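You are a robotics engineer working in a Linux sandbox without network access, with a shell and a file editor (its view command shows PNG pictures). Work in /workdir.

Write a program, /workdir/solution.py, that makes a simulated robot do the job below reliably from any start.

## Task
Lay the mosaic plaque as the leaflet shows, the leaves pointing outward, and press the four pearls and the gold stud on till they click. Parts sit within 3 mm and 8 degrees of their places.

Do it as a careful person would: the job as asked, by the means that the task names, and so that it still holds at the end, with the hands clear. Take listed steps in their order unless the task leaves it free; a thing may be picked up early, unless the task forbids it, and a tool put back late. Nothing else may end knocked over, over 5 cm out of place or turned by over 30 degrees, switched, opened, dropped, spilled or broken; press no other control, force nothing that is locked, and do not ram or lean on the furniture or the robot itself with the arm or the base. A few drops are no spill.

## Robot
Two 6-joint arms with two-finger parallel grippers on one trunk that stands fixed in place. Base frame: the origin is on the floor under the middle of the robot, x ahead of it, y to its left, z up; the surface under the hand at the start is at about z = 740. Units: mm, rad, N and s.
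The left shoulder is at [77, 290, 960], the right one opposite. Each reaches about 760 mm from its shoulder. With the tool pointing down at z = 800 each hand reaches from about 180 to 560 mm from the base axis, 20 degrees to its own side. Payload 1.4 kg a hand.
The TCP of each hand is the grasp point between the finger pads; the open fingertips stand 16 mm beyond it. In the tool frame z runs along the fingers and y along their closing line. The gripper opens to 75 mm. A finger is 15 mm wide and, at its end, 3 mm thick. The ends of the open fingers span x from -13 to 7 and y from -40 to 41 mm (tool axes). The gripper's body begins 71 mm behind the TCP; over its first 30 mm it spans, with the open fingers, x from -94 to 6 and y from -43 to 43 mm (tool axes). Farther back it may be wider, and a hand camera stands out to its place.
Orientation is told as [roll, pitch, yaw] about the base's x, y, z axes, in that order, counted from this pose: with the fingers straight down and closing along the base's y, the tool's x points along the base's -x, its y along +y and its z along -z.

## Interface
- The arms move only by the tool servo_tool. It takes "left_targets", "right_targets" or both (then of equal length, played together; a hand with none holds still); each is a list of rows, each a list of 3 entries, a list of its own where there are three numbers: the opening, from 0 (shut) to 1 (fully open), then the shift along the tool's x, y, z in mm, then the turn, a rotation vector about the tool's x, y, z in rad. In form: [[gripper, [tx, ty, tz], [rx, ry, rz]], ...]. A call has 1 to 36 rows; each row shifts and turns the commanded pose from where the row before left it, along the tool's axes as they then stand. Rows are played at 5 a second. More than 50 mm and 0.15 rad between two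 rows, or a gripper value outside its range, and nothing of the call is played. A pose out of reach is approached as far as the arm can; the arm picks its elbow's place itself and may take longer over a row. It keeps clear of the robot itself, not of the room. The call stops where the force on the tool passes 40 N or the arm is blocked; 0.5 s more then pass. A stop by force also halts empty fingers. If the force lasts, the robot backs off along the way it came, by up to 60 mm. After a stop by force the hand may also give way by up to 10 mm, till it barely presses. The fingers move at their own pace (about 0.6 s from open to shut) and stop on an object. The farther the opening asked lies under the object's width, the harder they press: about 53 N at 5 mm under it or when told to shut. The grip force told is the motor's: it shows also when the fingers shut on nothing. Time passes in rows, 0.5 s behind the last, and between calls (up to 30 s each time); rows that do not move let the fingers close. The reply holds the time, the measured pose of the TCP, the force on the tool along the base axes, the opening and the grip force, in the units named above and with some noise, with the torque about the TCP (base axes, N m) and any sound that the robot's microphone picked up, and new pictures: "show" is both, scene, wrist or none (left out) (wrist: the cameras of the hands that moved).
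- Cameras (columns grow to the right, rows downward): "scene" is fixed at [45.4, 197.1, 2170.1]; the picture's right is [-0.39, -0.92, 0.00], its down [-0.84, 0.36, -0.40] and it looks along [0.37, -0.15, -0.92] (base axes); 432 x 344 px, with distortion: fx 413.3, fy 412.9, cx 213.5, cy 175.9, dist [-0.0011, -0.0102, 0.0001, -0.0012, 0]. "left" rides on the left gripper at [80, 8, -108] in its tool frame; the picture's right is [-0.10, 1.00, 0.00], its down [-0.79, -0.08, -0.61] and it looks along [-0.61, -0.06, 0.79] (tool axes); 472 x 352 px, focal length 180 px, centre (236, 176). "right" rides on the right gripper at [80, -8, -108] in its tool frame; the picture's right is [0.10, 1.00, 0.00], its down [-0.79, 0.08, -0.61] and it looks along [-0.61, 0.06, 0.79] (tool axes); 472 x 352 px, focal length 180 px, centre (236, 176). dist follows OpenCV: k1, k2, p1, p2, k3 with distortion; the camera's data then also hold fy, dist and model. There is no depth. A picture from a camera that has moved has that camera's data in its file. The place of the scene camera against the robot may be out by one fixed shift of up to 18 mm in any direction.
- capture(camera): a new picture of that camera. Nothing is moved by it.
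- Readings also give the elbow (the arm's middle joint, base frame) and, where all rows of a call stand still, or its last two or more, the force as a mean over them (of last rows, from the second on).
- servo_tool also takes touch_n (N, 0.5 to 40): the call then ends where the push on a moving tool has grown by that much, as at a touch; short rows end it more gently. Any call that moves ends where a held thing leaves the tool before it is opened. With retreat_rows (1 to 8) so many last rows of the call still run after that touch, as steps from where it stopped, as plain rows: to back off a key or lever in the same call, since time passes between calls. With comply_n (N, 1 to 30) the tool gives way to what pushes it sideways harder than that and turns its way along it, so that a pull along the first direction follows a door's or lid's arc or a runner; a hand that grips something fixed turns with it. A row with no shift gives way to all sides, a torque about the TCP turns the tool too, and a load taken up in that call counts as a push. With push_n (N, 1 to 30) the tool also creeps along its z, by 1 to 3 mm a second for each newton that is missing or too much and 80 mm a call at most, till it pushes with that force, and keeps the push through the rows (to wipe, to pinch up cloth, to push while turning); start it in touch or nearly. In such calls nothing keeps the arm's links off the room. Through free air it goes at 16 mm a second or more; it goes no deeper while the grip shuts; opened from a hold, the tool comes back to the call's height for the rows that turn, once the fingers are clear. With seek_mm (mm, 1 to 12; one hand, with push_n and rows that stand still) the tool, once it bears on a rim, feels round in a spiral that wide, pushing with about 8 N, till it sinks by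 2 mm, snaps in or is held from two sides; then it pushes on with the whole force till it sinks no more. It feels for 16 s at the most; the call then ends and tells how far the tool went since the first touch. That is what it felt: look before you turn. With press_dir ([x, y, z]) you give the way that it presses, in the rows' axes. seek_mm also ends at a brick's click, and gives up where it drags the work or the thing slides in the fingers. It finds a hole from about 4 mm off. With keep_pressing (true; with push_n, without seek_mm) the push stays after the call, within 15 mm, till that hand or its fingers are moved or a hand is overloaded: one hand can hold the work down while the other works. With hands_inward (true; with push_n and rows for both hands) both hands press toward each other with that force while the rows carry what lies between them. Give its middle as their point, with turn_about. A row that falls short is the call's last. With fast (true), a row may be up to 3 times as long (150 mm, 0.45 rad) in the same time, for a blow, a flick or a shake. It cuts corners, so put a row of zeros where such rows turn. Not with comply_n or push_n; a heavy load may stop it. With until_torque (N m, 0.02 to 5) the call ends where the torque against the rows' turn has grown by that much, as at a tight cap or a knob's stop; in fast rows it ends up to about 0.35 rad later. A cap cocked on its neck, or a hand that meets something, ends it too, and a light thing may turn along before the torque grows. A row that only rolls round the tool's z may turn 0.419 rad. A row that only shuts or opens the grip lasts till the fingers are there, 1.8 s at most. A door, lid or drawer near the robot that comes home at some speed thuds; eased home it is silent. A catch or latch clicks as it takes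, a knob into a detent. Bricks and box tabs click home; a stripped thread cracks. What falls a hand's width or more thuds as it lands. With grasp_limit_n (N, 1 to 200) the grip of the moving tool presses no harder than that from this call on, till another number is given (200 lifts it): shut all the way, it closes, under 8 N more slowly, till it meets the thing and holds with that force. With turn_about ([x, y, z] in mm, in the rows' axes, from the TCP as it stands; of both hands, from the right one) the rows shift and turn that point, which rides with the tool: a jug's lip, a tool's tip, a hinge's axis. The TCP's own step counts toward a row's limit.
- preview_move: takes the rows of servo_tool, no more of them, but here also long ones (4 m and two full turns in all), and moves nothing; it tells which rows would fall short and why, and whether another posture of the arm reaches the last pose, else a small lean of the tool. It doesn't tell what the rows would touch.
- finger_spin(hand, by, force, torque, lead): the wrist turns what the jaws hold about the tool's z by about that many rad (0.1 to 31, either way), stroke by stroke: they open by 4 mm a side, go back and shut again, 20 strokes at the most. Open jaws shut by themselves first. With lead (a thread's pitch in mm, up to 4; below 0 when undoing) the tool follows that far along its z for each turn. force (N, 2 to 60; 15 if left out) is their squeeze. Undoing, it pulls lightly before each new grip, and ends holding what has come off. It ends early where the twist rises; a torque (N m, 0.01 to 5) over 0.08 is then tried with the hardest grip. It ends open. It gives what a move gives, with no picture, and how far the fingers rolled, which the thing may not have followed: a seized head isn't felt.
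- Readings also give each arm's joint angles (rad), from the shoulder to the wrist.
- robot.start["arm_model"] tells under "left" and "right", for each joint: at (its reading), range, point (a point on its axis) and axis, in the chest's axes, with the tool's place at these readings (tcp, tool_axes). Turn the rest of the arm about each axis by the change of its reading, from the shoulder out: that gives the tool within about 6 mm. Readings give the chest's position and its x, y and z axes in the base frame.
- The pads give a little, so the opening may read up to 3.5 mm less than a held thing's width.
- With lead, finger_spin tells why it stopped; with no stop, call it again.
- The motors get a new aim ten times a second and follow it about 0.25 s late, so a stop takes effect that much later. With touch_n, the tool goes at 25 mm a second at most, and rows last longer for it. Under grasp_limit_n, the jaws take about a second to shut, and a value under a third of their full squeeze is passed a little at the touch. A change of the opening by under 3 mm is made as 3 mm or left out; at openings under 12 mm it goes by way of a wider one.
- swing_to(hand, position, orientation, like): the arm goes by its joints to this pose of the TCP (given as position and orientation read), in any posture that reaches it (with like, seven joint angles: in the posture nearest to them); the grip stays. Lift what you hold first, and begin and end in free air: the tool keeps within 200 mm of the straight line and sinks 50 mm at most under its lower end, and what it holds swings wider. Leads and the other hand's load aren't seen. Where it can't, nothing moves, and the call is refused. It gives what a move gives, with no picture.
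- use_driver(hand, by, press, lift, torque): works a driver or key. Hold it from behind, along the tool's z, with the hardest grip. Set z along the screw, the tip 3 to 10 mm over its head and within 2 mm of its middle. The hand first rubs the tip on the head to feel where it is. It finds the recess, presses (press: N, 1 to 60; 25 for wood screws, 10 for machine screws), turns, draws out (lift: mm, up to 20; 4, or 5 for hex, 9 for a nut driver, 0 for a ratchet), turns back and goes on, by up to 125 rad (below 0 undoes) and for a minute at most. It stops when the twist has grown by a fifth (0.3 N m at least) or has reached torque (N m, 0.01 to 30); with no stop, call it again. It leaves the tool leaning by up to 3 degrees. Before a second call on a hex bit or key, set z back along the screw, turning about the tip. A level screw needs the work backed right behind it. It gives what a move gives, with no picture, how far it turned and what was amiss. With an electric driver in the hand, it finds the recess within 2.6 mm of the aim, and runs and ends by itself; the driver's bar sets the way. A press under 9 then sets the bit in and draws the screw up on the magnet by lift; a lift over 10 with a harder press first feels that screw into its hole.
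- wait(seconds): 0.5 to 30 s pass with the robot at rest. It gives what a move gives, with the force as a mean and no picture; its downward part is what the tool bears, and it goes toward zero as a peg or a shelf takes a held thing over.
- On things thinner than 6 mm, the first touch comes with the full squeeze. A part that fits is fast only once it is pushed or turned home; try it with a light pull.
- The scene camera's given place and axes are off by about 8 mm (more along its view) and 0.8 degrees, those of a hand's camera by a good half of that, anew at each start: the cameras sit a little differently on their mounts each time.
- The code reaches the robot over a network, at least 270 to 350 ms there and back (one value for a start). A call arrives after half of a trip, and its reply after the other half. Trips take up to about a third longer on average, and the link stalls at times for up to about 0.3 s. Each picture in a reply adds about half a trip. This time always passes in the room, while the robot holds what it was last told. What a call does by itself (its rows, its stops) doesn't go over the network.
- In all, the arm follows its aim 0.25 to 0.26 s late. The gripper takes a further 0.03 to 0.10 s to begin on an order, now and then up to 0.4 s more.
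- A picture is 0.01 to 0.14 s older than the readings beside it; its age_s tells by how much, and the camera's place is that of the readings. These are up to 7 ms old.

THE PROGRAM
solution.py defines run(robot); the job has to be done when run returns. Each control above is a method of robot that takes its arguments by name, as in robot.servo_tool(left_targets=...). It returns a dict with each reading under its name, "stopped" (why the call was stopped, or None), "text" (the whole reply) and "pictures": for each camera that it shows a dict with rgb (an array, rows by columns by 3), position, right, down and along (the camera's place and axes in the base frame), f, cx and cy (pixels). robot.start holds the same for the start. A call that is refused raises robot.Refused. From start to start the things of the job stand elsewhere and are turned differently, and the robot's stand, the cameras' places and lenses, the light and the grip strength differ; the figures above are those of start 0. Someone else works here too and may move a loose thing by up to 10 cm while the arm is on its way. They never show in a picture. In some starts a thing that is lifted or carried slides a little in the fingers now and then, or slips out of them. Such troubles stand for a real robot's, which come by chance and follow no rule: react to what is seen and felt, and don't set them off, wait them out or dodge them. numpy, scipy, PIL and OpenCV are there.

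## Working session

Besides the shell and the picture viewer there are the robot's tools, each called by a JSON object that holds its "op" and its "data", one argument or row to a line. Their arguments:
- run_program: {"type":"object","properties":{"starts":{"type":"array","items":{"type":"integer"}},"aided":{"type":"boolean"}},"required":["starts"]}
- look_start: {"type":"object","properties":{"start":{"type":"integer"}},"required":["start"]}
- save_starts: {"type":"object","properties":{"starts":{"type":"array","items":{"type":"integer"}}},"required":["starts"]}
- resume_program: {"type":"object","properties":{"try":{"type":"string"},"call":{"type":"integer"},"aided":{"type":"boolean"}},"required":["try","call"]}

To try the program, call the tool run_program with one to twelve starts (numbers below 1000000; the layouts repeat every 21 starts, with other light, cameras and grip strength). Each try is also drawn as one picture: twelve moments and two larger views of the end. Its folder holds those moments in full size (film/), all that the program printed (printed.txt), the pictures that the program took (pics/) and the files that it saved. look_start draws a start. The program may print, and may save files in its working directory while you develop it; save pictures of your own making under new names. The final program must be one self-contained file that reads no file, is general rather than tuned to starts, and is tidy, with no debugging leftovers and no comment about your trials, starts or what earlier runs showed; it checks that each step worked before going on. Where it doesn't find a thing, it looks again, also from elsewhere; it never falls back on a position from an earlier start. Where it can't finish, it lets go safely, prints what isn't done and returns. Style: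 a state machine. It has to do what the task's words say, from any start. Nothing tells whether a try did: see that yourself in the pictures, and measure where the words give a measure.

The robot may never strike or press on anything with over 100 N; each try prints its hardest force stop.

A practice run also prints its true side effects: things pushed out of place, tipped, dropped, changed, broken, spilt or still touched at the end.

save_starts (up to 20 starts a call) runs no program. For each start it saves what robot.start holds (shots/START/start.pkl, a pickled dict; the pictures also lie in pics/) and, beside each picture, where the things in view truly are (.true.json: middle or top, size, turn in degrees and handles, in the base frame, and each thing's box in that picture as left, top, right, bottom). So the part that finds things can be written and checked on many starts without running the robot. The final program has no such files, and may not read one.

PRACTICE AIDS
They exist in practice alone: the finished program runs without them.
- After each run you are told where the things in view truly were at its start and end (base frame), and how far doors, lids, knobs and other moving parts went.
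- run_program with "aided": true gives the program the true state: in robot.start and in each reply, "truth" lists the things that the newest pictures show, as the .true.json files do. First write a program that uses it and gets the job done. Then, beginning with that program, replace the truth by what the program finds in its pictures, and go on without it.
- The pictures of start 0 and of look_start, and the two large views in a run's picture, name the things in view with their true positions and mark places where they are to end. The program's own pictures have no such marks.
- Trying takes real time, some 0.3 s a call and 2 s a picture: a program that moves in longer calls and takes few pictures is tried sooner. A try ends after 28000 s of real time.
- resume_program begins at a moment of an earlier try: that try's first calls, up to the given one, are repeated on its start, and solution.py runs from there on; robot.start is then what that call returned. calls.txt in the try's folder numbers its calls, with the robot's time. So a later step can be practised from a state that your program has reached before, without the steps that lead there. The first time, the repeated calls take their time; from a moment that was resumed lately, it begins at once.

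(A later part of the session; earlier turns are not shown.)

```bash
cd /workdir && wc -l src/*.py && cat build.sh && cat src/a_math.py src/b_shape.py src/b2_parts.py
```

```text
   74 src/a_math.py
  112 src/b2_parts.py
  100 src/b_shape.py
  254 src/c_fit.py
   61 src/d_kin.py
  202 src/e_world.py
  178 src/f_arm.py
  127 src/g_find.py
  215 src/h_scout.py
  167 src/i_plan.py
  449 src/j_job.py
 1939 total
#!/bin/sh
# usage: build.sh [extra files]
cat src/a_math.py src/b_shape.py src/b2_parts.py src/c_fit.py src/d_kin.py src/e_world.py src/f_arm.py src/g_*.py $(ls src/[h-z]_*.py 2>/dev/null) "$@" > solution.py
python3 -m py_compile solution.py
import copy

import cv2
import numpy as np
from scipy.optimize import least_squares
from scipy.spatial.transform import Rotation

cv2.setNumThreads(1)

# ---------------------------------------------------------------------------
# Poses: 4 x 4 matrices, in mm and rad
# ---------------------------------------------------------------------------

UP = np.array([0.0, 0.0, 1.0])
DOWN_AXES = np.diag([-1.0, 1.0, -1.0])


def rotation(vector):
    return cv2.Rodrigues(np.asarray(vector, float))[0]


def rotation_vector(matrix):
    return Rotation.from_matrix(matrix[:3, :3]).as_rotvec()


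def pose(position=(0, 0, 0), axes=np.eye(3)):
    result = np.eye(4)
    result[:3, :3], result[:3, 3] = axes, position
    return result


def flat_pose(x, y, z, yaw=0.0):
    return pose((x, y, z), rotation(UP * yaw))


def step_pose(step):
    """The pose of a small step: three shifts, then a rotation vector."""
    return pose(step[:3], rotation(step[3:6]))


def pose_step(transform):
    return np.r_[transform[:3, 3], rotation_vector(transform)]


def inverse(transform):
    return pose(-transform[:3, :3].T @ transform[:3, 3], transform[:3, :3].T)


def apply(transform, points):
    return np.asarray(points, float) @ transform[:3, :3].T + transform[:3, 3]


def yaw_of(transform):
    return np.arctan2(transform[1, 0], transform[0, 0])


def tilt_of(transform):
    return np.arccos(np.clip(transform[2, 2], -1, 1))


def wrap(angle, period=2 * np.pi):
    return (angle + period / 2) % period - period / 2


def unit(vector):
    return vector / (np.linalg.norm(vector, axis=-1, keepdims=True) + 1e-12)



def twist_map(place):
    """The matrix that turns a small step in a pose's axes into a shift and a turn about the origin."""
    result = np.kron(np.eye(2), place[:3, :3])
    result[:3, 3:] = np.cross(place[:3, 3], place[:3, :3].T).T
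    return result

# ---------------------------------------------------------------------------
# Shapes of the parts
# ---------------------------------------------------------------------------

class Shape:
    """Coloured faces, with points along their edges for matching against a picture."""

    def __init__(self, spacing, wall_shade=0.6):
        self.spacing, self.wall_shade = spacing, wall_shade
        self.vertices, self.faces, self.paints = [], [], {}

    def face(self, outlines, normal, colour, layer, surface=None):
        """Faces of one surface blend into each other; higher layers hide lower ones."""
        loops = []
        for outline in outlines:
            loops.append(len(self.vertices) + np.arange(len(outline)))
            self.vertices.extend(outline)
        rise = int(round(2.4 * normal[2]))
        sector = int(round(np.arctan2(normal[1], normal[0]) / (np.pi / 4))) % 8 if normal[2] < 0.95 else -1
        shade = self.wall_shade + (1 - self.wall_shade) * max(rise, 0) / 2
        paint = self.paints.setdefault((colour, sector, rise), (len(self.paints), np.array(colour) * shade))[0]
        self.faces.append((loops, normal, paint, layer, surface or ("own", len(self.faces))))

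    def decal(self, outlines, z, colour, layer):
        self.face([np.c_[o, np.full(len(o), z)] for o in outlines], UP, colour, layer)

    def prism(self, outlines, bottom, top, colour, layer, top_layer=None):
        """The first outline is the outer one, the others are holes; all run anticlockwise."""
        for index, outline in enumerate(outlines):
            surface = ("wall", len(self.faces))
            for a, b in zip(outline, np.roll(outline, -1, 0)):
                normal = unit(np.array([b[1] - a[1], a[0] - b[0], 0])) * (-1 if index else 1)
                self.face([[(*a, bottom), (*b, bottom), (*b, top), (*a, top)]], normal, colour, layer, surface)
        self.decal(outlines, top, colour, top_layer or layer + 1)

    def lathe(self, profile, colour, layer, centre=(0, 0), sides=20):
        """A round body, from (radius, height) pairs that run from its foot to its top."""
        surface = ("lathe", len(self.faces))
        ring = circle(1, sides)
        for (r0, z0), (r1, z1) in zip(profile, profile[1:]):
            for a, b in zip(ring, np.roll(ring, -1, 0)):
                normal = unit(np.r_[unit(a + b) * (z1 - z0), r0 - r1])
                corners = [(*(centre + a * r0), z0), (*(centre + b * r0), z0),
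                           (*(centre + b * r1), z1), (*(centre + a * r1), z1)]
                self.face([corners], normal, colour, layer, surface)

    def finish(self):
        self.vertices = np.array(self.vertices, float)
        self.middle = (self.vertices.min(0) + self.vertices.max(0)) / 2
        self.radius = np.linalg.norm(self.vertices - self.middle, axis=1).max()
        self.loops = [f[0] for f in self.faces]
        self.normals = np.array([f[1] for f in self.faces])
        self.paint = np.array([f[2] for f in self.faces])
        self.layer = np.array([f[3] for f in self.faces])
        surfaces = {}
        self.surface = np.array([surfaces.setdefault(f[4], len(surfaces)) for f in self.faces])
        self.middles = np.array([self.vertices[loops[0]].mean(0) for loops in self.loops])
        self.colours = np.array([colour for _, colour in self.paints.values()])
        edges = np.array([(a, b, face) for face, loops in enumerate(self.loops)
                          for loop in loops for a, b in zip(loop, np.roll(loop, -1))])
        spans = self.vertices[edges[:, 1]] - self.vertices[edges[:, 0]]
        lengths = np.linalg.norm(spans, axis=1)
        counts = np.ceil(lengths / self.spacing - 1e-6).astype(int)
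        owner = np.repeat(np.arange(len(edges)), counts)
        share = np.concatenate([(np.arange(n) + 0.5) / n for n in counts if n])
        self.edge_ends, self.edge_share = edges[owner, :2], share
        self.edge_points = self.vertices[edges[owner, 0]] + spans[owner] * share[:, None]
        self.edge_spans = spans[owner] / counts[owner, None]
        self.edge_face = edges[owner, 2]
        return self


def circle(radius, sides=20):
    angles = np.arange(sides) * 2 * np.pi / sides
    return radius * np.c_[np.cos(angles), np.sin(angles)]


def square(side):
    return side / 2 * np.array([(1.0, 1), (-1, 1), (-1, -1), (1, -1)])


def diamond(side):
    return circle(side / np.sqrt(2), 4)


def quarter_turns(outline):
    return [np.asarray(outline, float) @ rotation(UP * k * np.pi / 2)[:2, :2].T for k in range(4)]


def flower(petals, reach, radius, steps):
    """The outline of overlapping round petals whose middles lie at the given reach."""
    half = np.pi / petals
    notch = reach * np.cos(half) + np.sqrt(radius ** 2 - (reach * np.sin(half)) ** 2)
    spread = np.arctan2(notch * np.sin(half), notch * np.cos(half) - reach)
    arc = np.linspace(-spread, spread, steps + 1)[:-1]
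    petal = reach + radius * np.exp(1j * arc)
    points = np.concatenate([petal * np.exp(2j * half * k) for k in range(petals)])
    return np.c_[points.real, points.imag]



TABLE = 740.0
BOARD = 8.0
BASE_HEIGHT, BASE_SIDE = 18.0, 203.0
PEG_REACH, PEG_RADIUS, PEG_HEIGHT = 82.0, 2.4, 12.0
LATTICE_SIDE, LATTICE_HEIGHT = 184.0, 5.0
CELL_STEP, CELL_SIDE = 29.7, 34.85
TILE_SIDE, PLATE_HEIGHT, KNOB_HEIGHT = 34.0, 4.6, 15.9
CAP_RADII, CAP_SHOULDER, CAP_HEIGHT = {"pearl": 8.0, "stud": 9.6}, 10.0, 15.2

TILE_COLOURS = {"pegged": ((220, 105, 85), (245, 210, 185)), "daisy": ((215, 190, 70), (238, 238, 215)),
                "leaf": ((65, 150, 140), (160, 215, 170)), "clover": ((150, 110, 185), (228, 210, 235))}
CAP_COLOURS = {"pearl": (200, 195, 185), "stud": (175, 130, 40)}
CELLS = {"pegged": np.zeros((1, 2)), "daisy": square(2 * CELL_STEP),
         "leaf": circle(2 * CELL_STEP, 4), "clover": square(4 * CELL_STEP)}
PEGS = square(2 * PEG_REACH)
PLATES = ("base", "lattice")


def add_peg(shape, centre, bottom, top):
    profile = [(PEG_RADIUS, bottom), (PEG_RADIUS, top - 1), (PEG_RADIUS - 1, top), (0, top)]
    shape.lathe(profile, CAP_COLOURS["stud"], 8, centre, 10)


def base_shape(pegs_from):
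    """The base has its origin on its top face; all other parts have theirs on their underside."""
    shape = Shape(2.5)
    shape.prism([square(BASE_SIDE)], -14.4, 0, (205, 90, 125), -2)
    for centre in PEGS:
        add_peg(shape, centre, pegs_from, PEG_HEIGHT)
    return shape.finish()


def lattice_shape():
    holes = [diamond(CELL_SIDE) + centre for centres in CELLS.values() for centre in centres]
    tip, frame = 3 * CELL_STEP - CELL_SIDE / np.sqrt(2), 85.9
    for y in (-CELL_STEP, CELL_STEP):
        holes += quarter_turns([(tip, y), (frame, y - frame + tip), (frame, y + frame - tip)])
    notch = np.array([(frame, 67.6), (frame, 75.6), (82, 74.5), (78, 75.5)])
    holes += quarter_turns(notch) + quarter_turns(notch[::-1, ::-1])
    holes += [circle(3, 12) + centre for centre in PEGS]
    corner = LATTICE_SIDE / 2 - 3 + circle(3, 12)[:4]
    shape = Shape(2.5, 0.4)
    shape.prism([np.concatenate(quarter_turns(corner))] + holes, 0, LATTICE_HEIGHT, (235, 233, 220), 0, 4)
    return shape.finish()


def leaf_outline():
    """The leaf points along +x."""
    half = np.array([(18, 0), (12, 3.2), (6, 5.9), (2, 7.4), (-3, 7.9), (-7, 7.05), (-10, 5.7), (-13, 2.5), (-15.2, 0)])
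    return np.r_[half, half[-2:0:-1] * (1, -1)]


KNOBS = {"pegged": circle(9.9), "daisy": flower(8, 6.7, 3.35, 4), "leaf": leaf_outline(), "clover": flower(4, 5.05, 5.1, 7)}


def tile_shape(kind, plate_from=0):
    plate, knob = TILE_COLOURS[kind]
    shape = Shape(1.2)
    if plate_from < PLATE_HEIGHT:
        shape.prism([diamond(TILE_SIDE)], plate_from, PLATE_HEIGHT, plate, 1)
    else:
        shape.decal([diamond(TILE_SIDE)], PLATE_HEIGHT, plate, 2)
    shape.decal([diamond(30.75), diamond(28.35)], PLATE_HEIGHT, tuple(np.add(knob, 1)), 3)
    shape.prism([KNOBS[kind]], PLATE_HEIGHT, KNOB_HEIGHT, knob, 5)
    if kind == "pegged":
        add_peg(shape, (0, 0), KNOB_HEIGHT, KNOB_HEIGHT + 7)
    elif kind == "daisy":
        shape.decal([circle(3.55, 12)], KNOB_HEIGHT, (225, 150, 45), 7)
    elif kind == "clover":
        shape.decal([circle(2.2, 10)], KNOB_HEIGHT, plate, 7)
    else:
        vein = np.array([(-0.55, 0), (4.85, -4.85), (5.4, -4.3), (0.55, 0), (5.4, 4.3), (4.85, 4.85)])
        for outline in [square(1) * (27.3, 0.8) + (0.45, 0)] + [vein + (x, 0) for x in (-9, -4, 1)]:
            shape.decal([outline], KNOB_HEIGHT, (90, 140, 110), 7)
    return shape.finish()


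def cap_shape(kind):
    shape, radius = Shape(1.2, 0.75), CAP_RADII[kind]
    dome = [(radius * np.cos(a), CAP_SHOULDER + (CAP_HEIGHT - CAP_SHOULDER) * np.sin(a) ** 1.7)
            for a in np.radians([0, 25, 45, 67, 90])]
    shape.lathe([(0, 0), (radius, 0)] + dome, CAP_COLOURS[kind], 9, sides=24)
    return shape.finish()


SHAPES = {"base": base_shape(0), "lattice": lattice_shape(),
          **{kind: tile_shape(kind) for kind in TILE_COLOURS}, **{kind: cap_shape(kind) for kind in CAP_COLOURS}}
COVERED_BASE = base_shape(LATTICE_HEIGHT)
TILE_TOPS = {kind: tile_shape(kind, PLATE_HEIGHT) for kind in TILE_COLOURS}

# Cross sections of a finger in tool axes: z, the near and the far x, the outer and the inner y beyond the gap.
FINGER_SECTIONS = ((16, 6.35, -4.37, 2.66, 0), (5, 6.68, -15.27, 4.37, 0.1), (-11.76, 7.11, -29.88, 7.09, 0.92),
                   (-35, 7.47, -50.84, 16.56, 2.39), (-62, 8.0, -81.3, 27.1, 3.5))


def finger_rings(gap):
    return np.array([[[(x, side * (gap / 2 + y), z) for x, y in ((near, inner), (near, outer), (far, outer), (far, inner))]
                      for z, near, far, outer, inner in FINGER_SECTIONS] for side in (-1, 1)])


def finger_shape(gap):
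    shape = Shape(1.5, 1.0)
    for rings in finger_rings(gap):
        for a, b in zip(rings, rings[1:]):
            for k in range(4):
                corners = np.array([a[k - 1], a[k], b[k], b[k - 1]])
                normal = unit(np.cross(corners[2] - corners[0], corners[3] - corners[1]))
                normal *= np.sign(normal @ (corners.mean(0) - (a + b).mean(0) / 2))
                shape.face([corners], normal, (45, 43, 40), 0, "finger")
    return shape.finish()
```

```bash
cd /workdir && cat src/c_fit.py src/d_kin.py
```

```text
# ---------------------------------------------------------------------------
# Fitting shapes to a picture
# ---------------------------------------------------------------------------

GAMMA = 1.5
BLUR = 0.8
NEAR = 15.0


def linear_light(rgb):
    return 160 * (rgb / 160) ** GAMMA


class View:
    """A hand camera's picture, with the camera's pose and a mask of what the hand hides."""

    def __init__(self, picture, camera, tint=1.0):
        self.rgb = (np.asarray(picture["rgb"]) / tint).astype(np.float32)
        self.light = linear_light(self.rgb)
        self.focal = float(picture["f"])
        self.centre = np.array([picture["cx"], picture["cy"]]) - 0.5
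        self.size = np.array(self.rgb.shape[1::-1])
        self.camera = camera
        self.hidden = np.zeros(self.rgb.shape[:2], np.uint8)

    def pixels(self, local):
        return local[..., :2] / np.maximum(local[..., 2:], 1e-3) * self.focal + self.centre

    def project(self, points):
        return self.pixels(apply(inverse(self.camera), points))

    def rays(self, pixels):
        flat = (np.asarray(pixels, float) - self.centre) / self.focal
        return np.concatenate([flat, np.ones(flat.shape[:-1] + (1,))], -1) @ self.camera[:3, :3].T

    def on_plane(self, pixels, z):
        rays = self.rays(pixels)
        return self.camera[:3, 3] + rays * (z - self.camera[2, 3]) / np.minimum(rays[..., 2:], -1e-3)

    def shows(self, points, margin=3):
        local = apply(inverse(self.camera), np.atleast_2d(points))
        pixels = self.pixels(local)
        inside = (local[:, 2] > NEAR) & np.all((pixels > margin) & (pixels < self.size - 1 - margin), 1)
        at = np.clip(np.round(pixels), 0, self.size - 1).astype(int)
        return inside & (self.hidden[at[:, 1], at[:, 0]] == 0)


def clip_near(loop):
    kept = []
    for a, b in zip(loop, np.roll(loop, -1, 0)):
        if a[2] >= NEAR:
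            kept.append(a)
        if (a[2] >= NEAR) != (b[2] >= NEAR):
            kept.append(a + (b - a) * (NEAR - a[2]) / (b[2] - a[2]))
    return np.array(kept).reshape(-1, 3)


class Sketch:
    """An enlarged drawing of a part of the picture that tells which face lies at each point."""

    def __init__(self, view, bodies, low, high):
        self.low = low
        self.zoom = float(np.clip(1100 / np.sqrt(np.prod(high - low)), 3, 12))
        self.image = np.zeros((np.ceil((high - low) * self.zoom).astype(int) + 1)[::-1], np.uint16)
        queue, outlines, first_paint, first_surface, colours = [], [], 1, 1, [np.zeros((1, 3))]
        for index, (shape, place, rank) in enumerate(bodies):
            relative = inverse(view.camera) @ place
            local = apply(relative, shape.vertices)
            flat = self.fixed(view.pixels(local))
            outlines.append((local, flat, local[:, 2].min() < NEAR))
            sight = shape.middles - inverse(relative)[:3, 3]
            distance = np.linalg.norm(sight, axis=1)
            for face in np.flatnonzero(np.sum(sight * shape.normals, 1) < 0):
                queue.append((rank, shape.layer[face], -distance[face], index, face,
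                              first_paint + shape.paint[face], first_surface + shape.surface[face]))
            first_paint += len(shape.colours)
            first_surface += shape.surface.max() + 1
            colours.append(shape.colours)
        queue.sort()
        self.number = [np.zeros(len(body[0].loops), int) for body in bodies]
        for number, (_, _, _, index, face, _, _) in enumerate(queue, 1):
            self.number[index][face] = number
            local, flat, close = outlines[index]
            loops = bodies[index][0].loops[face]
            if close:
                loops = [self.fixed(view.pixels(clip_near(local[loop]))) for loop in loops]
            else:
                loops = [flat[loop] for loop in loops]
            loops = [loop for loop in loops if len(loop) > 2]
            if loops:
                cv2.fillPoly(self.image, loops, number, shift=3)
        self.body = np.array([-1] + [entry[3] for entry in queue])
        self.paint = np.array([0] + [entry[5] for entry in queue])
        self.surface = np.array([0] + [entry[6] for entry in queue])
        self.colours = linear_light(np.concatenate(colours))

    def fixed(self, pixels):
        return np.round(np.clip((pixels - self.low) * self.zoom, -6e4, 6e4) * 8).astype(np.int32)

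    def faces_at(self, pixels):
        at = np.round((pixels - self.low) * self.zoom).astype(int)
        return self.image[np.clip(at[..., 1], 0, self.image.shape[0] - 1),
                          np.clip(at[..., 0], 0, self.image.shape[1] - 1)]


def visible_edges(view, bodies, active, margin, most):
    """Edge points of the active bodies that the picture should show, with their normals in it."""
    found = []
    for index in range(active):
        shape, place, _ = bodies[index]
        points = apply(place, shape.edge_points)
        chosen = np.flatnonzero(view.shows(points))
        pixels = view.project(points[chosen])
        along = view.project(points[chosen] + shape.edge_spans[chosen] @ place[:3, :3].T * 0.1) - pixels
        found.append((np.full(len(chosen), index), chosen, points[chosen], pixels, along * 10))
    body, sample, points, pixels, along = (np.concatenate(part) for part in zip(*found))
    if len(pixels) < 6:
        return None
    sketch = Sketch(view, bodies, pixels.min(0) - margin, pixels.max(0) + margin)
    own = np.concatenate([sketch.number[i][bodies[i][0].edge_face[f[1]]] for i, f in enumerate(found)])
    normals = unit(along[:, ::-1] * (1, -1))
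    sides = np.array([sketch.faces_at(pixels + normals * side * 1.6 / sketch.zoom) for side in (-1, 1)])
    inner, outer = sides.max(0), sides.min(0)
    seen = np.flatnonzero((own > 0) & (inner >= own) & (outer < own) & (sketch.surface[inner] == sketch.surface[own])
                          & (sketch.surface[outer] != sketch.surface[own]))
    if len(seen) < 6:
        return None
    run = np.cumsum(np.linalg.norm(along[seen], axis=1))
    seen = seen[np.unique(np.floor(run / max(1.5, run[-1] / most)), return_index=True)[1]]
    return sketch, body[seen], sample[seen], points[seen], pixels[seen], normals[seen]


def match_edges(view, bodies, active, scale, search, most=450):
    """Slide the expected colours across each edge till they match the picture.

    bodies holds (shape, pose, painting rank); edges are taken from the first `active` of them.
    """
    half, step = 6, 0.5 * scale
    edges = visible_edges(view, bodies, active, 6 * scale, most)
    if edges is None:
        return None
    sketch, body, sample, points, pixels, normals = edges
    count = len(pixels)
    across = np.arange(-half, half + 1) * step
    fine = (np.arange(-44, 44) + 0.5) * step / 4
    spread = np.exp(-0.5 * ((across[:, None] - fine) / np.hypot(BLUR, 0.8 * (scale - 1))) ** 2)
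    spread = (spread / spread.sum(1, keepdims=True)).astype(np.float32)
    used, paint = np.unique(np.r_[0, sketch.paint[sketch.faces_at(
        pixels[:, None] + normals[:, None] * fine[:, None])].ravel()], return_inverse=True)
    cover = spread @ np.eye(len(used), dtype=np.float32)[paint[1:].reshape(count, -1)]
    backdrop, cover = cover[..., 0], cover[..., 1:]

    reach = int(np.ceil(search / step))
    line = np.arange(-half - reach, half + reach + 1) * step
    where = (pixels[:, None] + normals[:, None] * line[:, None]).astype(np.float32)
    image = view.light if scale == 1 else cv2.GaussianBlur(view.light, (0, 0), 0.8 * (scale - 1))
    profile = cv2.remap(image, where, None, cv2.INTER_LINEAR, borderMode=cv2.BORDER_REPLICATE)
    covered = cv2.remap(view.hidden, where, None, cv2.INTER_NEAREST, borderValue=1)[:, reach:-reach] > 0
    weight = (np.cos(np.linspace(-1.25, 1.25, len(across))) ** 2 * ~covered).astype(np.float32)
    weight /= weight.sum(1, keepdims=True) + 1e-6
    windows = np.lib.stride_tricks.sliding_window_view(profile, len(across), 1)

    def without_backdrop(values):
        share = (weight * backdrop)[:, None] @ values / (np.sum(weight * backdrop ** 2, 1) + 1e-4)[:, None, None]
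        return values - backdrop[..., None] * share

    nominal = sketch.colours[used[1:]].astype(np.float32)
    colours, trust = nominal, np.ones(count, np.float32)
    design = without_backdrop(cover)
    best = np.full(count, reach)
    for attempt in range(2):
        if attempt or search < 2:
            seen = without_backdrop(windows[np.arange(count), best].transpose(0, 2, 1))
            weighted = (design * (weight * trust[:, None])[..., None]).reshape(-1, len(nominal))
            normal = weighted.T @ design.reshape(-1, len(nominal))
            right = weighted.T @ seen.reshape(-1, 3)
            prior = nominal * np.clip(np.sum(nominal * right, 0) / (np.sum(nominal * (normal @ nominal), 0) + 1), 0.4, 2)
            hold = 0.1 if search < 2 else 2.0
            colours = np.linalg.solve(normal + hold * np.eye(len(nominal)), right + hold * prior).astype(np.float32)
        expected = design @ colours
        energy = np.einsum("nt,ntc->n", weight, expected ** 2)[:, None]
        power = np.einsum("nsct,nt->ns", windows ** 2, weight)
        behind = np.einsum("nsct,nt->nsc", windows, weight * backdrop)
        agreement = np.einsum("nsct,ntc->ns", windows, expected * weight[..., None])
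        stiff = 0.02 * energy + 1
        cost = (power - np.sum(behind ** 2, 2) / (np.sum(weight * backdrop ** 2, 1)[:, None] + 1e-4)
                - (agreement + stiff) ** 2 / (energy + stiff) + stiff)
        contrast = power - np.sum(np.einsum("nsct,nt->nsc", windows, weight) ** 2, 2)
        misfit = (np.maximum(cost, 0) + 40) / (contrast + 40)
        best = np.argmin(misfit + 0.15 * (np.arange(-reach, reach + 1) / reach) ** 2 * (search >= 2), 1)
        best = np.clip(best, 1, 2 * reach - 1)
        before, at, after = (misfit[np.arange(count), best + k] for k in (-1, 0, 1))
        trust = (np.clip(1 - at / 0.7, 0, 1) ** 2).astype(np.float32)
    bend = np.maximum(before + after - 2 * at, 1e-6)
    offset = (best - reach + np.clip((before - after) / (2 * bend), -1, 1)) * step
    sigma = scale * np.sqrt(0.1 ** 2 + 0.06 * at / bend)
    good = (at < 0.6) & (at <= np.minimum(before, after)) & (covered.mean(1) < 0.3)
    return dict(body=body, sample=sample, points=points, pixels=pixels, normals=normals,
                offset=offset, sigma=sigma, good=good, misfit=at, open=covered.mean(1) < 0.3)


def edge_jacobian(view, place, points, normals):
    """How edge points move along their normals when the body takes a step in its own axes."""
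    local = apply(inverse(view.camera), points)
    pull = np.c_[normals, -np.sum(normals * local[:, :2], 1) / local[:, 2]] * view.focal / local[:, 2:]
    pull = pull @ view.camera[:3, :3].T @ place[:3, :3]
    return np.c_[pull, np.cross(apply(inverse(place), points), pull)]


class Fit:
    """A fitted pose, with the picture's information and remaining pull on it, and how well the edges agree."""

    def __init__(self, place, information=np.zeros((6, 6)), pull=np.zeros(6), score=0.0, count=0, misfit=1.0):
        self.pose, self.information, self.pull = place, information, pull
        self.score, self.count, self.misfit = score, count, misfit


COARSE = ((2, 7), (1.5, 4), (1, 2.5), (1, 1.5), (1, 1.5))
FINE = ((1, 3), (1, 1.5), (1, 1.5))
WIDE = ((4, 22), (4, 14), (3, 9)) + COARSE


def fit_pose(sights, guess, slack, stages=FINE, others=(), rank=1, prior=None):
    """Refine a body's pose in one or more (view, shape) pairs.

    slack holds how far the pose may be off the prior (or the guess), in the body's axes: three shifts
    and three turns, or their covariance. others are (shape, pose, rank) of the things around it.
    """
    place = guess
    prior = guess if prior is None else prior
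    stiffness = np.linalg.inv(np.diag(np.square(slack)) if np.ndim(slack) == 1 else slack)
    for scale, search in stages:
        matches = [(view, match_edges(view, [(shape, place, rank), *others], 1, scale, search))
                   for view, shape in sights]
        matches = [(view, m) for view, m in matches if m is not None]
        if not matches:
            return Fit(guess)
        jacobian = np.concatenate([edge_jacobian(view, place, m["points"], m["normals"]) for view, m in matches])
        offset, sigma, good, misfit, exposed = (np.concatenate([m[key] for _, m in matches])
                                                for key in ("offset", "sigma", "good", "misfit", "open"))
        away = pose_step(inverse(prior) @ place)
        step = np.zeros(6)
        for width in np.geomspace(search, 0.45 * scale, 6):
            rest = offset - jacobian @ step
            weight = good / (1 + (rest / width) ** 2) ** 2 / (2 * sigma) ** 2
            information = jacobian.T @ (jacobian * weight[:, None])
            step = np.linalg.solve(information + stiffness, jacobian.T @ (weight * offset) - stiffness @ away)
        place = place @ step_pose(step)
    agree = good & (np.abs(offset - jacobian @ step) < 0.7)
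    total = max(exposed.sum(), 1)
    return Fit(place, information, stiffness @ (away + step), agree.sum() / total, int(agree.sum()),
               np.where(agree, misfit, 0.7)[exposed].sum() / total)



# ---------------------------------------------------------------------------
# The arms' geometry; joints run from the shoulder's turn to the wrist's roll
# ---------------------------------------------------------------------------

JOINT_AXES = np.array([(0, 0, 1.0), (0, 1, 0), (0, 1, 0), (0, 1, 0), (0, 0, 1), (1, 0, 0)])
LINKS = np.array([(20, 0, 0.0), (0, 0, 264), (245, 0, 60), (74, 0, 0), (0, 0, 0), (166.3, 0, -44)])
LINK_MASSES = np.array([0, 1.3, 1.2, 0.45, 0.4, 0.6])
TOOL_AXES = np.array([(0, 0, 1.0), (0, 1, 0), (-1, 0, 0)])
JOINT_LOW = np.array([-2.5, -1.535, -1.535, -1.535, -1.535, -2.059])
JOINT_HIGH = np.array([2.5, 2.059, 1.483, 1.535, 1.535, 2.059])
SHOULDERS = {"left": np.array([60.0, 300, 960]), "right": np.array([60.0, -300, 960])}


def arm_chain(side, joints):
    """The tool's pose, the joints' places followed by the tool's, and the joints' axes."""
    turn, points, axes = np.eye(3), [SHOULDERS[side]], []
    for angle, axis, link in zip(joints, JOINT_AXES, LINKS):
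        turn = turn @ rotation(axis * angle)
        axes.append(turn @ axis)
        points.append(points[-1] + turn @ link)
    return pose(points[-1], turn @ TOOL_AXES), np.array(points), np.array(axes)


def tool_at(side, joints):
    return arm_chain(side, joints)[0]


def joints_for(side, tools):
    """The joint angles for one tool pose or many; the elbow is NaN where the arm is too short."""
    axes = tools[..., :3, :3] @ TOOL_AXES.T
    wrist = tools[..., :3, 3] - axes @ LINKS[5] - SHOULDERS[side]
    turn = np.arctan2(wrist[..., 1], wrist[..., 0])
    ahead = np.stack([np.cos(turn), np.sin(turn), 0 * turn], -1)
    across = np.cross(UP, ahead)
    pointing = axes[..., 0]
    swing = np.arcsin(np.clip(np.sum(pointing * across, -1), -1, 1))
    pitch = np.arctan2(-pointing[..., 2], np.sum(pointing * ahead, -1))
    hinge = ahead * np.sin(pitch)[..., None] + UP * np.cos(pitch)[..., None]
    roll = np.arctan2(np.sum(hinge * axes[..., 1], -1), np.sum(hinge * axes[..., 2], -1))
    span = np.hypot(wrist[..., 0], wrist[..., 1]) - LINKS[0, 0] + 1j * wrist[..., 2] - LINKS[3, 0] * np.exp(-1j * pitch)
    upper, fore = LINKS[1:3, 0] + 1j * LINKS[1:3, 2]
    cosine = (np.abs(span) ** 2 - abs(upper) ** 2 - abs(fore) ** 2) / (2 * abs(upper * fore))
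    elbow = np.arccos(np.where(np.abs(cosine) <= 1, cosine, np.nan)) - np.angle(upper / fore)
    lift = np.angle((upper + fore * np.exp(-1j * elbow)) * np.conj(span))
    return np.stack([turn, lift, elbow, pitch - lift - elbow, swing, roll], -1)


def joint_room(joints):
    """The least angle left to any joint's limit; -1 if out of reach."""
    return np.nan_to_num(np.minimum(joints - JOINT_LOW, JOINT_HIGH - joints).min(-1), nan=-1.0)


def leaning(lean, heading):
    """Tool axes with level jaws, the fingers leaning forward from straight down along the heading."""
    return rotation(UP * heading) @ rotation((0, -lean, 0)) @ DOWN_AXES


def read_tool(reply, side):
    return pose(reply[side + "_position"], Rotation.from_euler("xyz", reply[side + "_orientation"]).as_matrix() @ DOWN_AXES)
```

```bash
cd /workdir && cat src/e_world.py src/f_arm.py
```

```text
# ---------------------------------------------------------------------------
# One Kalman filter for the errors of both arms and the poses of all things
# ---------------------------------------------------------------------------

MOUNTS = {"left": step_pose((79.89, 7.85, -108.07, -0.4965, -0.5472, 1.6016)),
          "right": step_pose((79.85, -7.75, -107.66, -0.533, -0.4836, 1.4153))}
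OFFSET, ROOT, MOUNT, FLEX, RIPPLE = (slice(6 * k, 6 * k + 6) for k in range(5))
STRETCH = 30
ARM_SPREAD = np.array([0.05] * 6 + [22, 22, 15, 0.02, 0.02, 1e-6] + [4, 4, 5, 0.008, 0.008, 0.008]
                      + [1e-6, 0.0004, 0.001, 0.005, 0.015, 1e-6] + [0.0008, 0.0008, 0.0012, 0.002, 0.002, 0.002] + [0.07])
USUAL_FLEX = np.array([0, 0.0006, 0.0006, 0.008, 0.025, 0])
# A nearly stretched arm falls short of its readings: the elbow stays more bent, the hand keeps its direction.
FOLDING = np.array([0, -0.49, 1, -0.51, 0, 0])
ELBOWS = np.linspace(-1.12, 1.6, 273)


def stretch_of(elbow):
    return np.exp(np.minimum((-1 - elbow) / 0.115, 1.1))


def gravity_torques(side, joints):
    tool, points, axes = arm_chain(side, joints)
    middles = np.r_[(points[:5] + points[1:6]) / 2, [apply(tool, (-40, 0, -95))]]
    return np.array([9.81e-3 * np.cross(UP, LINK_MASSES[j:] @ (middles[j:] - points[j])) @ axes[j] for j in range(6)])


class Thing:
    """A part whose pose the filter follows."""

    def __init__(self, kind, place, span=None):
        self.kind, self.pose, self.span = kind, place, span
        self.shape = SHAPES[kind]
        self.placed = self.levelled = False
        self.trust, self.last_view = 1, None

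    @property
    def position(self):
        return self.pose[:3, 3]


class World:
    """Tells where a hand's camera truly is at given joint readings, and where the things are."""

    def __init__(self):
        size = len(ARM_SPREAD)
        self.spans = {"left": np.arange(size), "right": size + np.arange(size)}
        self.errors = {side: np.zeros(size) for side in self.spans}
        self.covariance = np.diag(np.tile(ARM_SPREAD, 2) ** 2)
        self.last_joints = {side: np.zeros(6) for side in self.spans}
        self.things = []
        for side, errors in self.errors.items():
            errors[FLEX], errors[STRETCH] = USUAL_FLEX, 0.04
            # In the middle of its reach a hand is about where it is read; there the left one defines the filter's frame.
            tool = pose(SHOULDERS[side] + (380, 0, -100), leaning(0, 0))
            rows = self.sensitivity(side, joints_for(side, tool), tool)[:3]
            rows = np.r_[rows, np.eye(2 * size)[self.spans[side][:1]]]
            spread = np.array((0.1, 0.1, 6, 1e-4) if side == "left" else (12, 12, 6, 0.05))
            self.correct(rows, np.diag(1 / spread ** 2), np.zeros(4))

    def add(self, kind, place, spread):
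        thing = Thing(kind, place, len(self.covariance) + np.arange(6))
        self.covariance = np.pad(self.covariance, (0, 6))
        self.things.append(thing)
        self.loosen([thing], spread)
        return thing

    def remove(self, thing):
        self.things.remove(thing)
        self.covariance = np.delete(np.delete(self.covariance, thing.span, 0), thing.span, 1)
        for other in self.things:
            other.span = other.span - 6 * (other.span > thing.span)

    def find(self, kind):
        return next((thing for thing in self.things if thing.kind == kind), None)

    def height_doubt(self, thing):
        up = thing.pose[2, :3]
        return np.sqrt(up @ self.covariance[np.ix_(thing.span[:3], thing.span[:3])] @ up)

    def loosen(self, things, spread):
        """Allow for the things having moved together by about this much, in the first one's axes."""
        span = np.concatenate([thing.span for thing in things])
        shared = np.concatenate([twist_map(inverse(thing.pose) @ things[0].pose) for thing in things]) * spread
        self.covariance[np.ix_(span, span)] += shared @ shared.T

    def tie(self, thing, carrier, offset, spread):
        """Take in that the thing sits on its carrier at the given offset."""
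        rows = np.zeros((6, len(self.covariance)))
        rows[:, thing.span], rows[:, carrier.span] = np.eye(6), -twist_map(inverse(offset))
        information = np.diag(1 / np.square(spread))
        self.correct(rows, information, information @ pose_step(inverse(thing.pose) @ carrier.pose @ offset))

    def root(self, side):
        shoulder = pose(SHOULDERS[side])
        return shoulder @ step_pose(self.errors[side][ROOT]) @ inverse(shoulder)

    def mount(self, side):
        return MOUNTS[side] @ step_pose(self.errors[side][MOUNT])

    def joint_errors(self, side, joints):
        errors = self.errors[side]
        return (errors[OFFSET] + errors[RIPPLE] + errors[FLEX] * gravity_torques(side, joints + errors[OFFSET])
                + errors[STRETCH] * stretch_of(joints[2]) * FOLDING)

    def camera(self, side, joints):
        return self.root(side) @ tool_at(side, joints + self.joint_errors(side, joints)) @ self.mount(side)

    def rough_joints(self, side, cameras):
        """The readings at which the camera stands at each of the given poses, leaving out the arm's sag and stretch."""
        return joints_for(side, inverse(self.root(side)) @ cameras @ inverse(self.mount(side))) - self.errors[side][OFFSET]

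    def elbows(self, side):
        """The elbow's readings, as far as the arm's reach grows with them, and the angles that they stand for."""
        bent = ELBOWS + self.errors[side][STRETCH] * stretch_of(ELBOWS)
        first = np.argmax(np.diff(bent) > 0.25 * np.diff(ELBOWS))
        return ELBOWS[first:], bent[first:]

    def joints(self, side, camera):
        joints = rough = self.rough_joints(side, camera)
        readings, bent = self.elbows(side)
        for _ in range(2):
            stretch = self.errors[side][STRETCH] * stretch_of(joints[2]) * FOLDING
            wanted = rough + self.errors[side][OFFSET] - self.joint_errors(side, joints) + stretch
            joints = wanted + (np.interp(wanted[2], bent, readings) - wanted[2]) * FOLDING
        return joints

    def arrive(self, side, joints):
        """The small errors that vary with posture are forgotten as the arm moves on."""
        kept = 0.93 * np.exp(-np.linalg.norm(joints - self.last_joints[side]) / 0.25)
        self.last_joints[side] = joints
        span = self.spans[side][RIPPLE]
        self.errors[side][RIPPLE] *= kept
        self.covariance[span] *= kept
        self.covariance[:, span] *= kept
        self.covariance[span, span] += (1 - kept ** 2) * ARM_SPREAD[RIPPLE] ** 2
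        self.covariance[self.spans[side], self.spans[side]] += (0.004 * ARM_SPREAD) ** 2
        stretch = self.spans[side][STRETCH]
        self.covariance[stretch, stretch] += (1 - kept) * (0.003 + 0.15 * abs(self.errors[side][STRETCH])) ** 2

    def sensitivity(self, side, joints, place, thing=None):
        """How a thing at this place seems to move, in its own axes, with each of the filter's errors."""
        _, points, axes = arm_chain(side, joints + self.joint_errors(side, joints))
        turns = np.c_[np.cross(points[:6], axes), axes].T
        twists = np.c_[turns, twist_map(pose(SHOULDERS[side])), twist_map(self.camera(side, joints)),
                       turns * gravity_torques(side, joints + self.errors[side][OFFSET]), turns,
                       turns @ FOLDING * stretch_of(joints[2])]
        result = np.zeros((6, len(self.covariance)))
        result[:, self.spans[side]] = -twist_map(inverse(place)) @ twists
        if thing:
            result[:, thing.span] = np.eye(6)
        return result

    def doubt(self, side, joints, place, thing=None):
        """The covariance of a thing's pose as seen from a hand's camera."""
        rows = self.sensitivity(side, joints, place, thing)
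        return rows @ self.covariance @ rows.T

    def correct(self, rows, information, pull):
        """Take in a measurement of rows @ errors, given by its information matrix and vector."""
        cross = self.covariance @ rows.T
        gain = cross @ np.linalg.inv(np.eye(len(rows)) + information @ rows @ cross)
        self.covariance -= gain @ information @ cross.T
        self.covariance = (self.covariance + self.covariance.T) / 2
        self.shift(gain @ pull)

    def shift(self, change):
        for side, span in self.spans.items():
            self.errors[side] += change[span]
        for thing in self.things:
            thing.pose = thing.pose @ step_pose(change[thing.span])

    def observe(self, side, joints, thing, fit, noise):
        """Take in a fit made with the camera where the filter has it; noise covers the fit's bias."""
        seen = inverse(self.camera(side, joints)) @ fit.pose
        soften = np.linalg.inv(np.eye(6) + fit.information @ noise)
        information, pull = soften @ fit.information, soften @ fit.pull
        change = np.zeros(len(self.covariance))
        for last in (False, False, True):
            rows = self.sensitivity(side, joints, thing.pose, thing)
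            rest = pose_step(inverse(thing.pose) @ self.camera(side, joints) @ seen) + rows @ change
            self.shift(-change)
            if last:
                return self.correct(rows, information, information @ rest + pull)
            cross = self.covariance @ rows.T
            change = cross @ np.linalg.solve(np.eye(6) + information @ rows @ cross, information @ rest + pull)
            self.shift(change)

    def observe_mount(self, side, mount, spread):
        rows = np.eye(len(self.covariance))[self.spans[side][MOUNT]]
        information = np.diag(1 / np.square(spread))
        self.correct(rows, information, information @ pose_step(inverse(self.mount(side)) @ mount))

    def level(self, thing, height=None):
        """Take in that the thing lies flat and, if a height is given, at that height."""
        axes = thing.pose[:3, :3]
        rows = np.zeros((3, len(self.covariance)))
        rows[:2, thing.span[3:]], rows[2, thing.span[:3]] = axes[:2], axes[2]
        rest = np.r_[np.cross(axes[:, 2], UP)[:2], (height or 0) - thing.position[2]]
        information = np.diag(np.square([1 / 0.002, 1 / 0.002, 1 / 0.3 if height else 0]))
        self.correct(rows, information, information @ rest)


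# ---------------------------------------------------------------------------
# Moving an arm. A "hand" pose is the true pose of the tool, as the filter knows it.
# ---------------------------------------------------------------------------

FULL_GAP = 75.0
PINCH = np.array([1.0, 0, 12])
ROWS_PER_CALL = 36
LEAST_RADIUS, TRUNK_FRONT, TRUNK_SIDE = 260.0, 245.0, 190.0
JOINT_STIFFNESS = np.array([62, 62, 62, 17, 10, 10.0])
# A fading shake of all joints leaves them in the middle of their friction's play.
PLAY = np.array([0.006, 0.016, -0.02, 0.01, 0.008, 0.008])
SHAKE = np.outer([1.5, -1.2, 1, -0.8, 0.6, -0.4, 0, 0], PLAY)
BODY_ROW = 230
WOOD = np.array([195, 170, 130.0])


class Trouble(Exception):
    """A step did not go as planned."""


class Arm:
    def __init__(self, robot, side, world):
        self.robot, self.side, self.world = robot, side, world
        self.mount = MOUNTS[side]
        self.opening = FULL_GAP
        self.load = None
        self.calibrated = False
        self.tints, self.finger_views = [], []
        self.heard = ""
        self.take(robot.start)
        self.aim, self.aim_doubt = self.joints, 0.8

    def take(self, reply):
        self.reply = reply
        self.joints = joints_for(self.side, read_tool(reply, self.side))
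        self.gap = reply[self.side + "_finger_gap"]
        self.force = np.array(reply[self.side + "_ft_force"])
        self.heard += " " + str(reply.get("heard", ""))

    def hand_at(self, joints):
        return self.world.camera(self.side, joints) @ inverse(self.mount)

    @property
    def hand(self):
        return self.hand_at(self.joints)

    def joints_for(self, hand):
        return self.world.joints(self.side, hand @ self.mount)

    def room(self, hands):
        """How much the joints have to spare at each hand pose; below 0 if it is too far off or too near the trunk."""
        points = hands[..., None, :2, 3] - hands[..., None, :2, 2] * np.array([[0], [150]])
        radius = np.linalg.norm(points - SHOULDERS[self.side][:2], axis=-1).min(-1)
        wrist = points[..., 1, :]
        trunk = np.maximum(wrist[..., 0] - TRUNK_FRONT, wrist[..., 1] * np.sign(SHOULDERS[self.side][1]) - TRUNK_SIDE)
        joints = self.world.rough_joints(self.side, hands @ self.mount)
        straight = np.fmin(joints[..., 2] - self.world.elbows(self.side)[1][0], joint_room(joints))
        return np.minimum(straight, np.minimum(radius - LEAST_RADIUS, trunk) / 100)

    def polar(self, hand):
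        """Bearing and radius from the shoulder, height, and roll, pitch and yaw against that bearing."""
        x, y, z = hand[:3, 3] - SHOULDERS[self.side]
        bearing = np.arctan2(y, x)
        angles = Rotation.from_matrix(rotation(-UP * bearing) @ hand[:3, :3] @ DOWN_AXES).as_euler("xyz")
        return np.r_[bearing, np.hypot(x, y), z, angles]

    def from_polar(self, values):
        turn = rotation(UP * values[0])
        return pose(SHOULDERS[self.side] + turn @ (values[1], 0, values[2]),
                    turn @ Rotation.from_euler("xyz", values[3:]).as_matrix() @ DOWN_AXES)

    def course(self, *hands, pace=22.0):
        """Joint aims that sweep from one hand pose to the next, easing in and out of each."""
        course = [self.aim]
        for hand in hands:
            start, goal = course[-1], self.joints_for(hand)
            if joint_room(goal) < -0.1:
                raise Trouble(f"the {self.side} arm does not reach {hand[:3, 3].round()}")
            ends = self.polar(self.hand_at(start)), self.polar(hand)
            stride = pose_step(inverse(self.hand_at(start)) @ hand)
            count = int(max(np.linalg.norm(stride[:3]), 300 * np.linalg.norm(stride[3:])) / pace) + 2
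            for share in 0.5 - 0.5 * np.cos(np.linspace(0, np.pi, count + 1)[1:]):
                joints = self.joints_for(self.from_polar(ends[0] + share * (ends[1] - ends[0])))
                course.append(joints if joint_room(joints) > -0.1 else start + share * (goal - start))
            course.append(goal)
        return course[1:]

    def play(self, course, picture=False, **options):
        """Play joint aims as rows of tool steps."""
        if not np.isfinite(course).all():
            raise Trouble(f"the {self.side} arm does not reach far enough")
        rows, aims = [], [self.aim]
        for goal in course:
            start = aims[-1]
            stride = pose_step(inverse(tool_at(self.side, start)) @ tool_at(self.side, goal))
            count = int(max(np.linalg.norm(stride[:3]) / 42, np.linalg.norm(stride[3:]) / 0.13)) + 1
            aims += [start + (goal - start) * (k + 1) / count for k in range(count)]
        for before, after in zip(aims, aims[1:]):
            stride = pose_step(inverse(tool_at(self.side, before)) @ tool_at(self.side, after))
            rows.append([self.opening / FULL_GAP, stride[:3].tolist(), stride[3:].tolist()])
        for first in range(0, len(rows), ROWS_PER_CALL):
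            show = "wrist" if picture and first + ROWS_PER_CALL >= len(rows) else "none"
            targets = {self.side + "_targets": rows[first:first + ROWS_PER_CALL]}
            try:
                self.take(self.robot.servo_tool(**targets, show=show, **options))
            except self.robot.Refused as refusal:
                raise Trouble(f"the {self.side} arm refused a move: {refusal}")
            if self.reply["stopped"] or "out of reach" in self.reply["text"]:
                self.aim, self.aim_doubt = self.joints, 0.8
                raise Trouble(f"the {self.side} arm stopped: {self.reply['stopped'] or 'out of reach'}")
        self.aim = aims[-1]

    def move(self, *hands, picture=False, settle=True):
        course = self.course(*hands)
        self.play(course + list(course[-1] + SHAKE if settle else []), picture)
        if settle:
            # Commands are relative, so the absolute aim is only known from where the arm comes to rest.
            self.aim = self.aim + self.aim_doubt * (self.joints - self.aim)
            self.aim_doubt = max(self.aim_doubt - 0.3, 0.4)
        return self.view() if picture else None

    def bearing(self, hand, force):
        """The joint aims at which the soft arm, held at this pose, pushes with the given force."""
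        joints = self.joints_for(hand)
        _, points, axes = arm_chain(self.side, joints)
        return joints + np.cross(axes, apply(hand, PINCH) - points[:6]) @ force / 1000 / JOINT_STIFFNESS

    def glide(self, *legs, tremble=0.9, picture=False):
        """Go through (joint aims, rows) legs while the joints tremble, so that friction does not hold them back."""
        course = [self.aim]
        for goal, count in legs:
            course += list(np.linspace(course[-1], goal, count + 1)[1:])
        course += course[-1:] * 5
        swings = tremble * (-1.0) ** np.arange(len(course)) * np.minimum(np.arange(len(course))[::-1] - 1, 4).clip(0) / 4
        self.play(list(course + np.outer(swings, PLAY))[1:], picture)
        return self.view() if picture else None

    def grip(self, opening, hand=None, force=20):
        """Shut or open the fingers; if a pose is given, go there afterwards and look."""
        self.opening = float(np.clip(opening, 0, FULL_GAP))
        onward = [] if hand is None else self.course(hand)
        self.play([self.aim] * 3 + onward + onward[-1:], bool(onward), grasp_limit_n=force)
        return self.view() if onward else None

    def view(self):
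        """The newest picture, balanced on the table's wood, with the hand masked."""
        picture = self.reply["pictures"][self.side]
        self.world.arrive(self.side, self.joints)
        pixels = picture["rgb"][:150:3, ::3].reshape(-1, 3) / WOOD
        wooden = pixels[(np.ptp(pixels, axis=1) < 0.16 * pixels.mean(1)) & (pixels.mean(1) > 0.62)]
        if len(wooden) > 1500 or not self.tints:
            self.tints.append(np.median(wooden if len(wooden) else pixels, 0))
        view = View(picture, self.world.camera(self.side, self.joints), np.median(self.tints[:12], 0))
        view.arm, view.joints, view.gap = self, self.joints, self.gap
        self.mask_hand(view)
        return view

    def mask_hand(self, view):
        view.hidden[:] = 0
        view.hidden[BODY_ROW:] = 1
        for rings in view.pixels(apply(inverse(self.mount), finger_rings(view.gap))):
            for pair in zip(rings, rings[1:]):
                hull = cv2.convexHull(np.round(np.concatenate(pair) * 8).astype(np.int32))
                cv2.fillConvexPoly(view.hidden, hull, 1, shift=3)
        view.hidden = cv2.dilate(view.hidden, np.ones((3, 3), np.uint8))

    def find_fingers(self, view):
        """Measure how the camera sits on the hand, from the fingers' outline in all such pictures so far."""
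        own = copy.copy(view)
        own.camera, own.hidden = MOUNTS[self.side], np.zeros_like(view.hidden)
        own.hidden[BODY_ROW:] = 1
        self.finger_views.append((own, finger_shape(view.gap)))
        fit = fit_pose(self.finger_views, np.eye(4), (3, 3, 3, 0.006, 0.006, 0.006), ((3, 16), (3, 9), (2, 6)) + COARSE[1:])
        self.mount = inverse(fit.pose) @ MOUNTS[self.side]
        self.mask_hand(view)
        return fit
```

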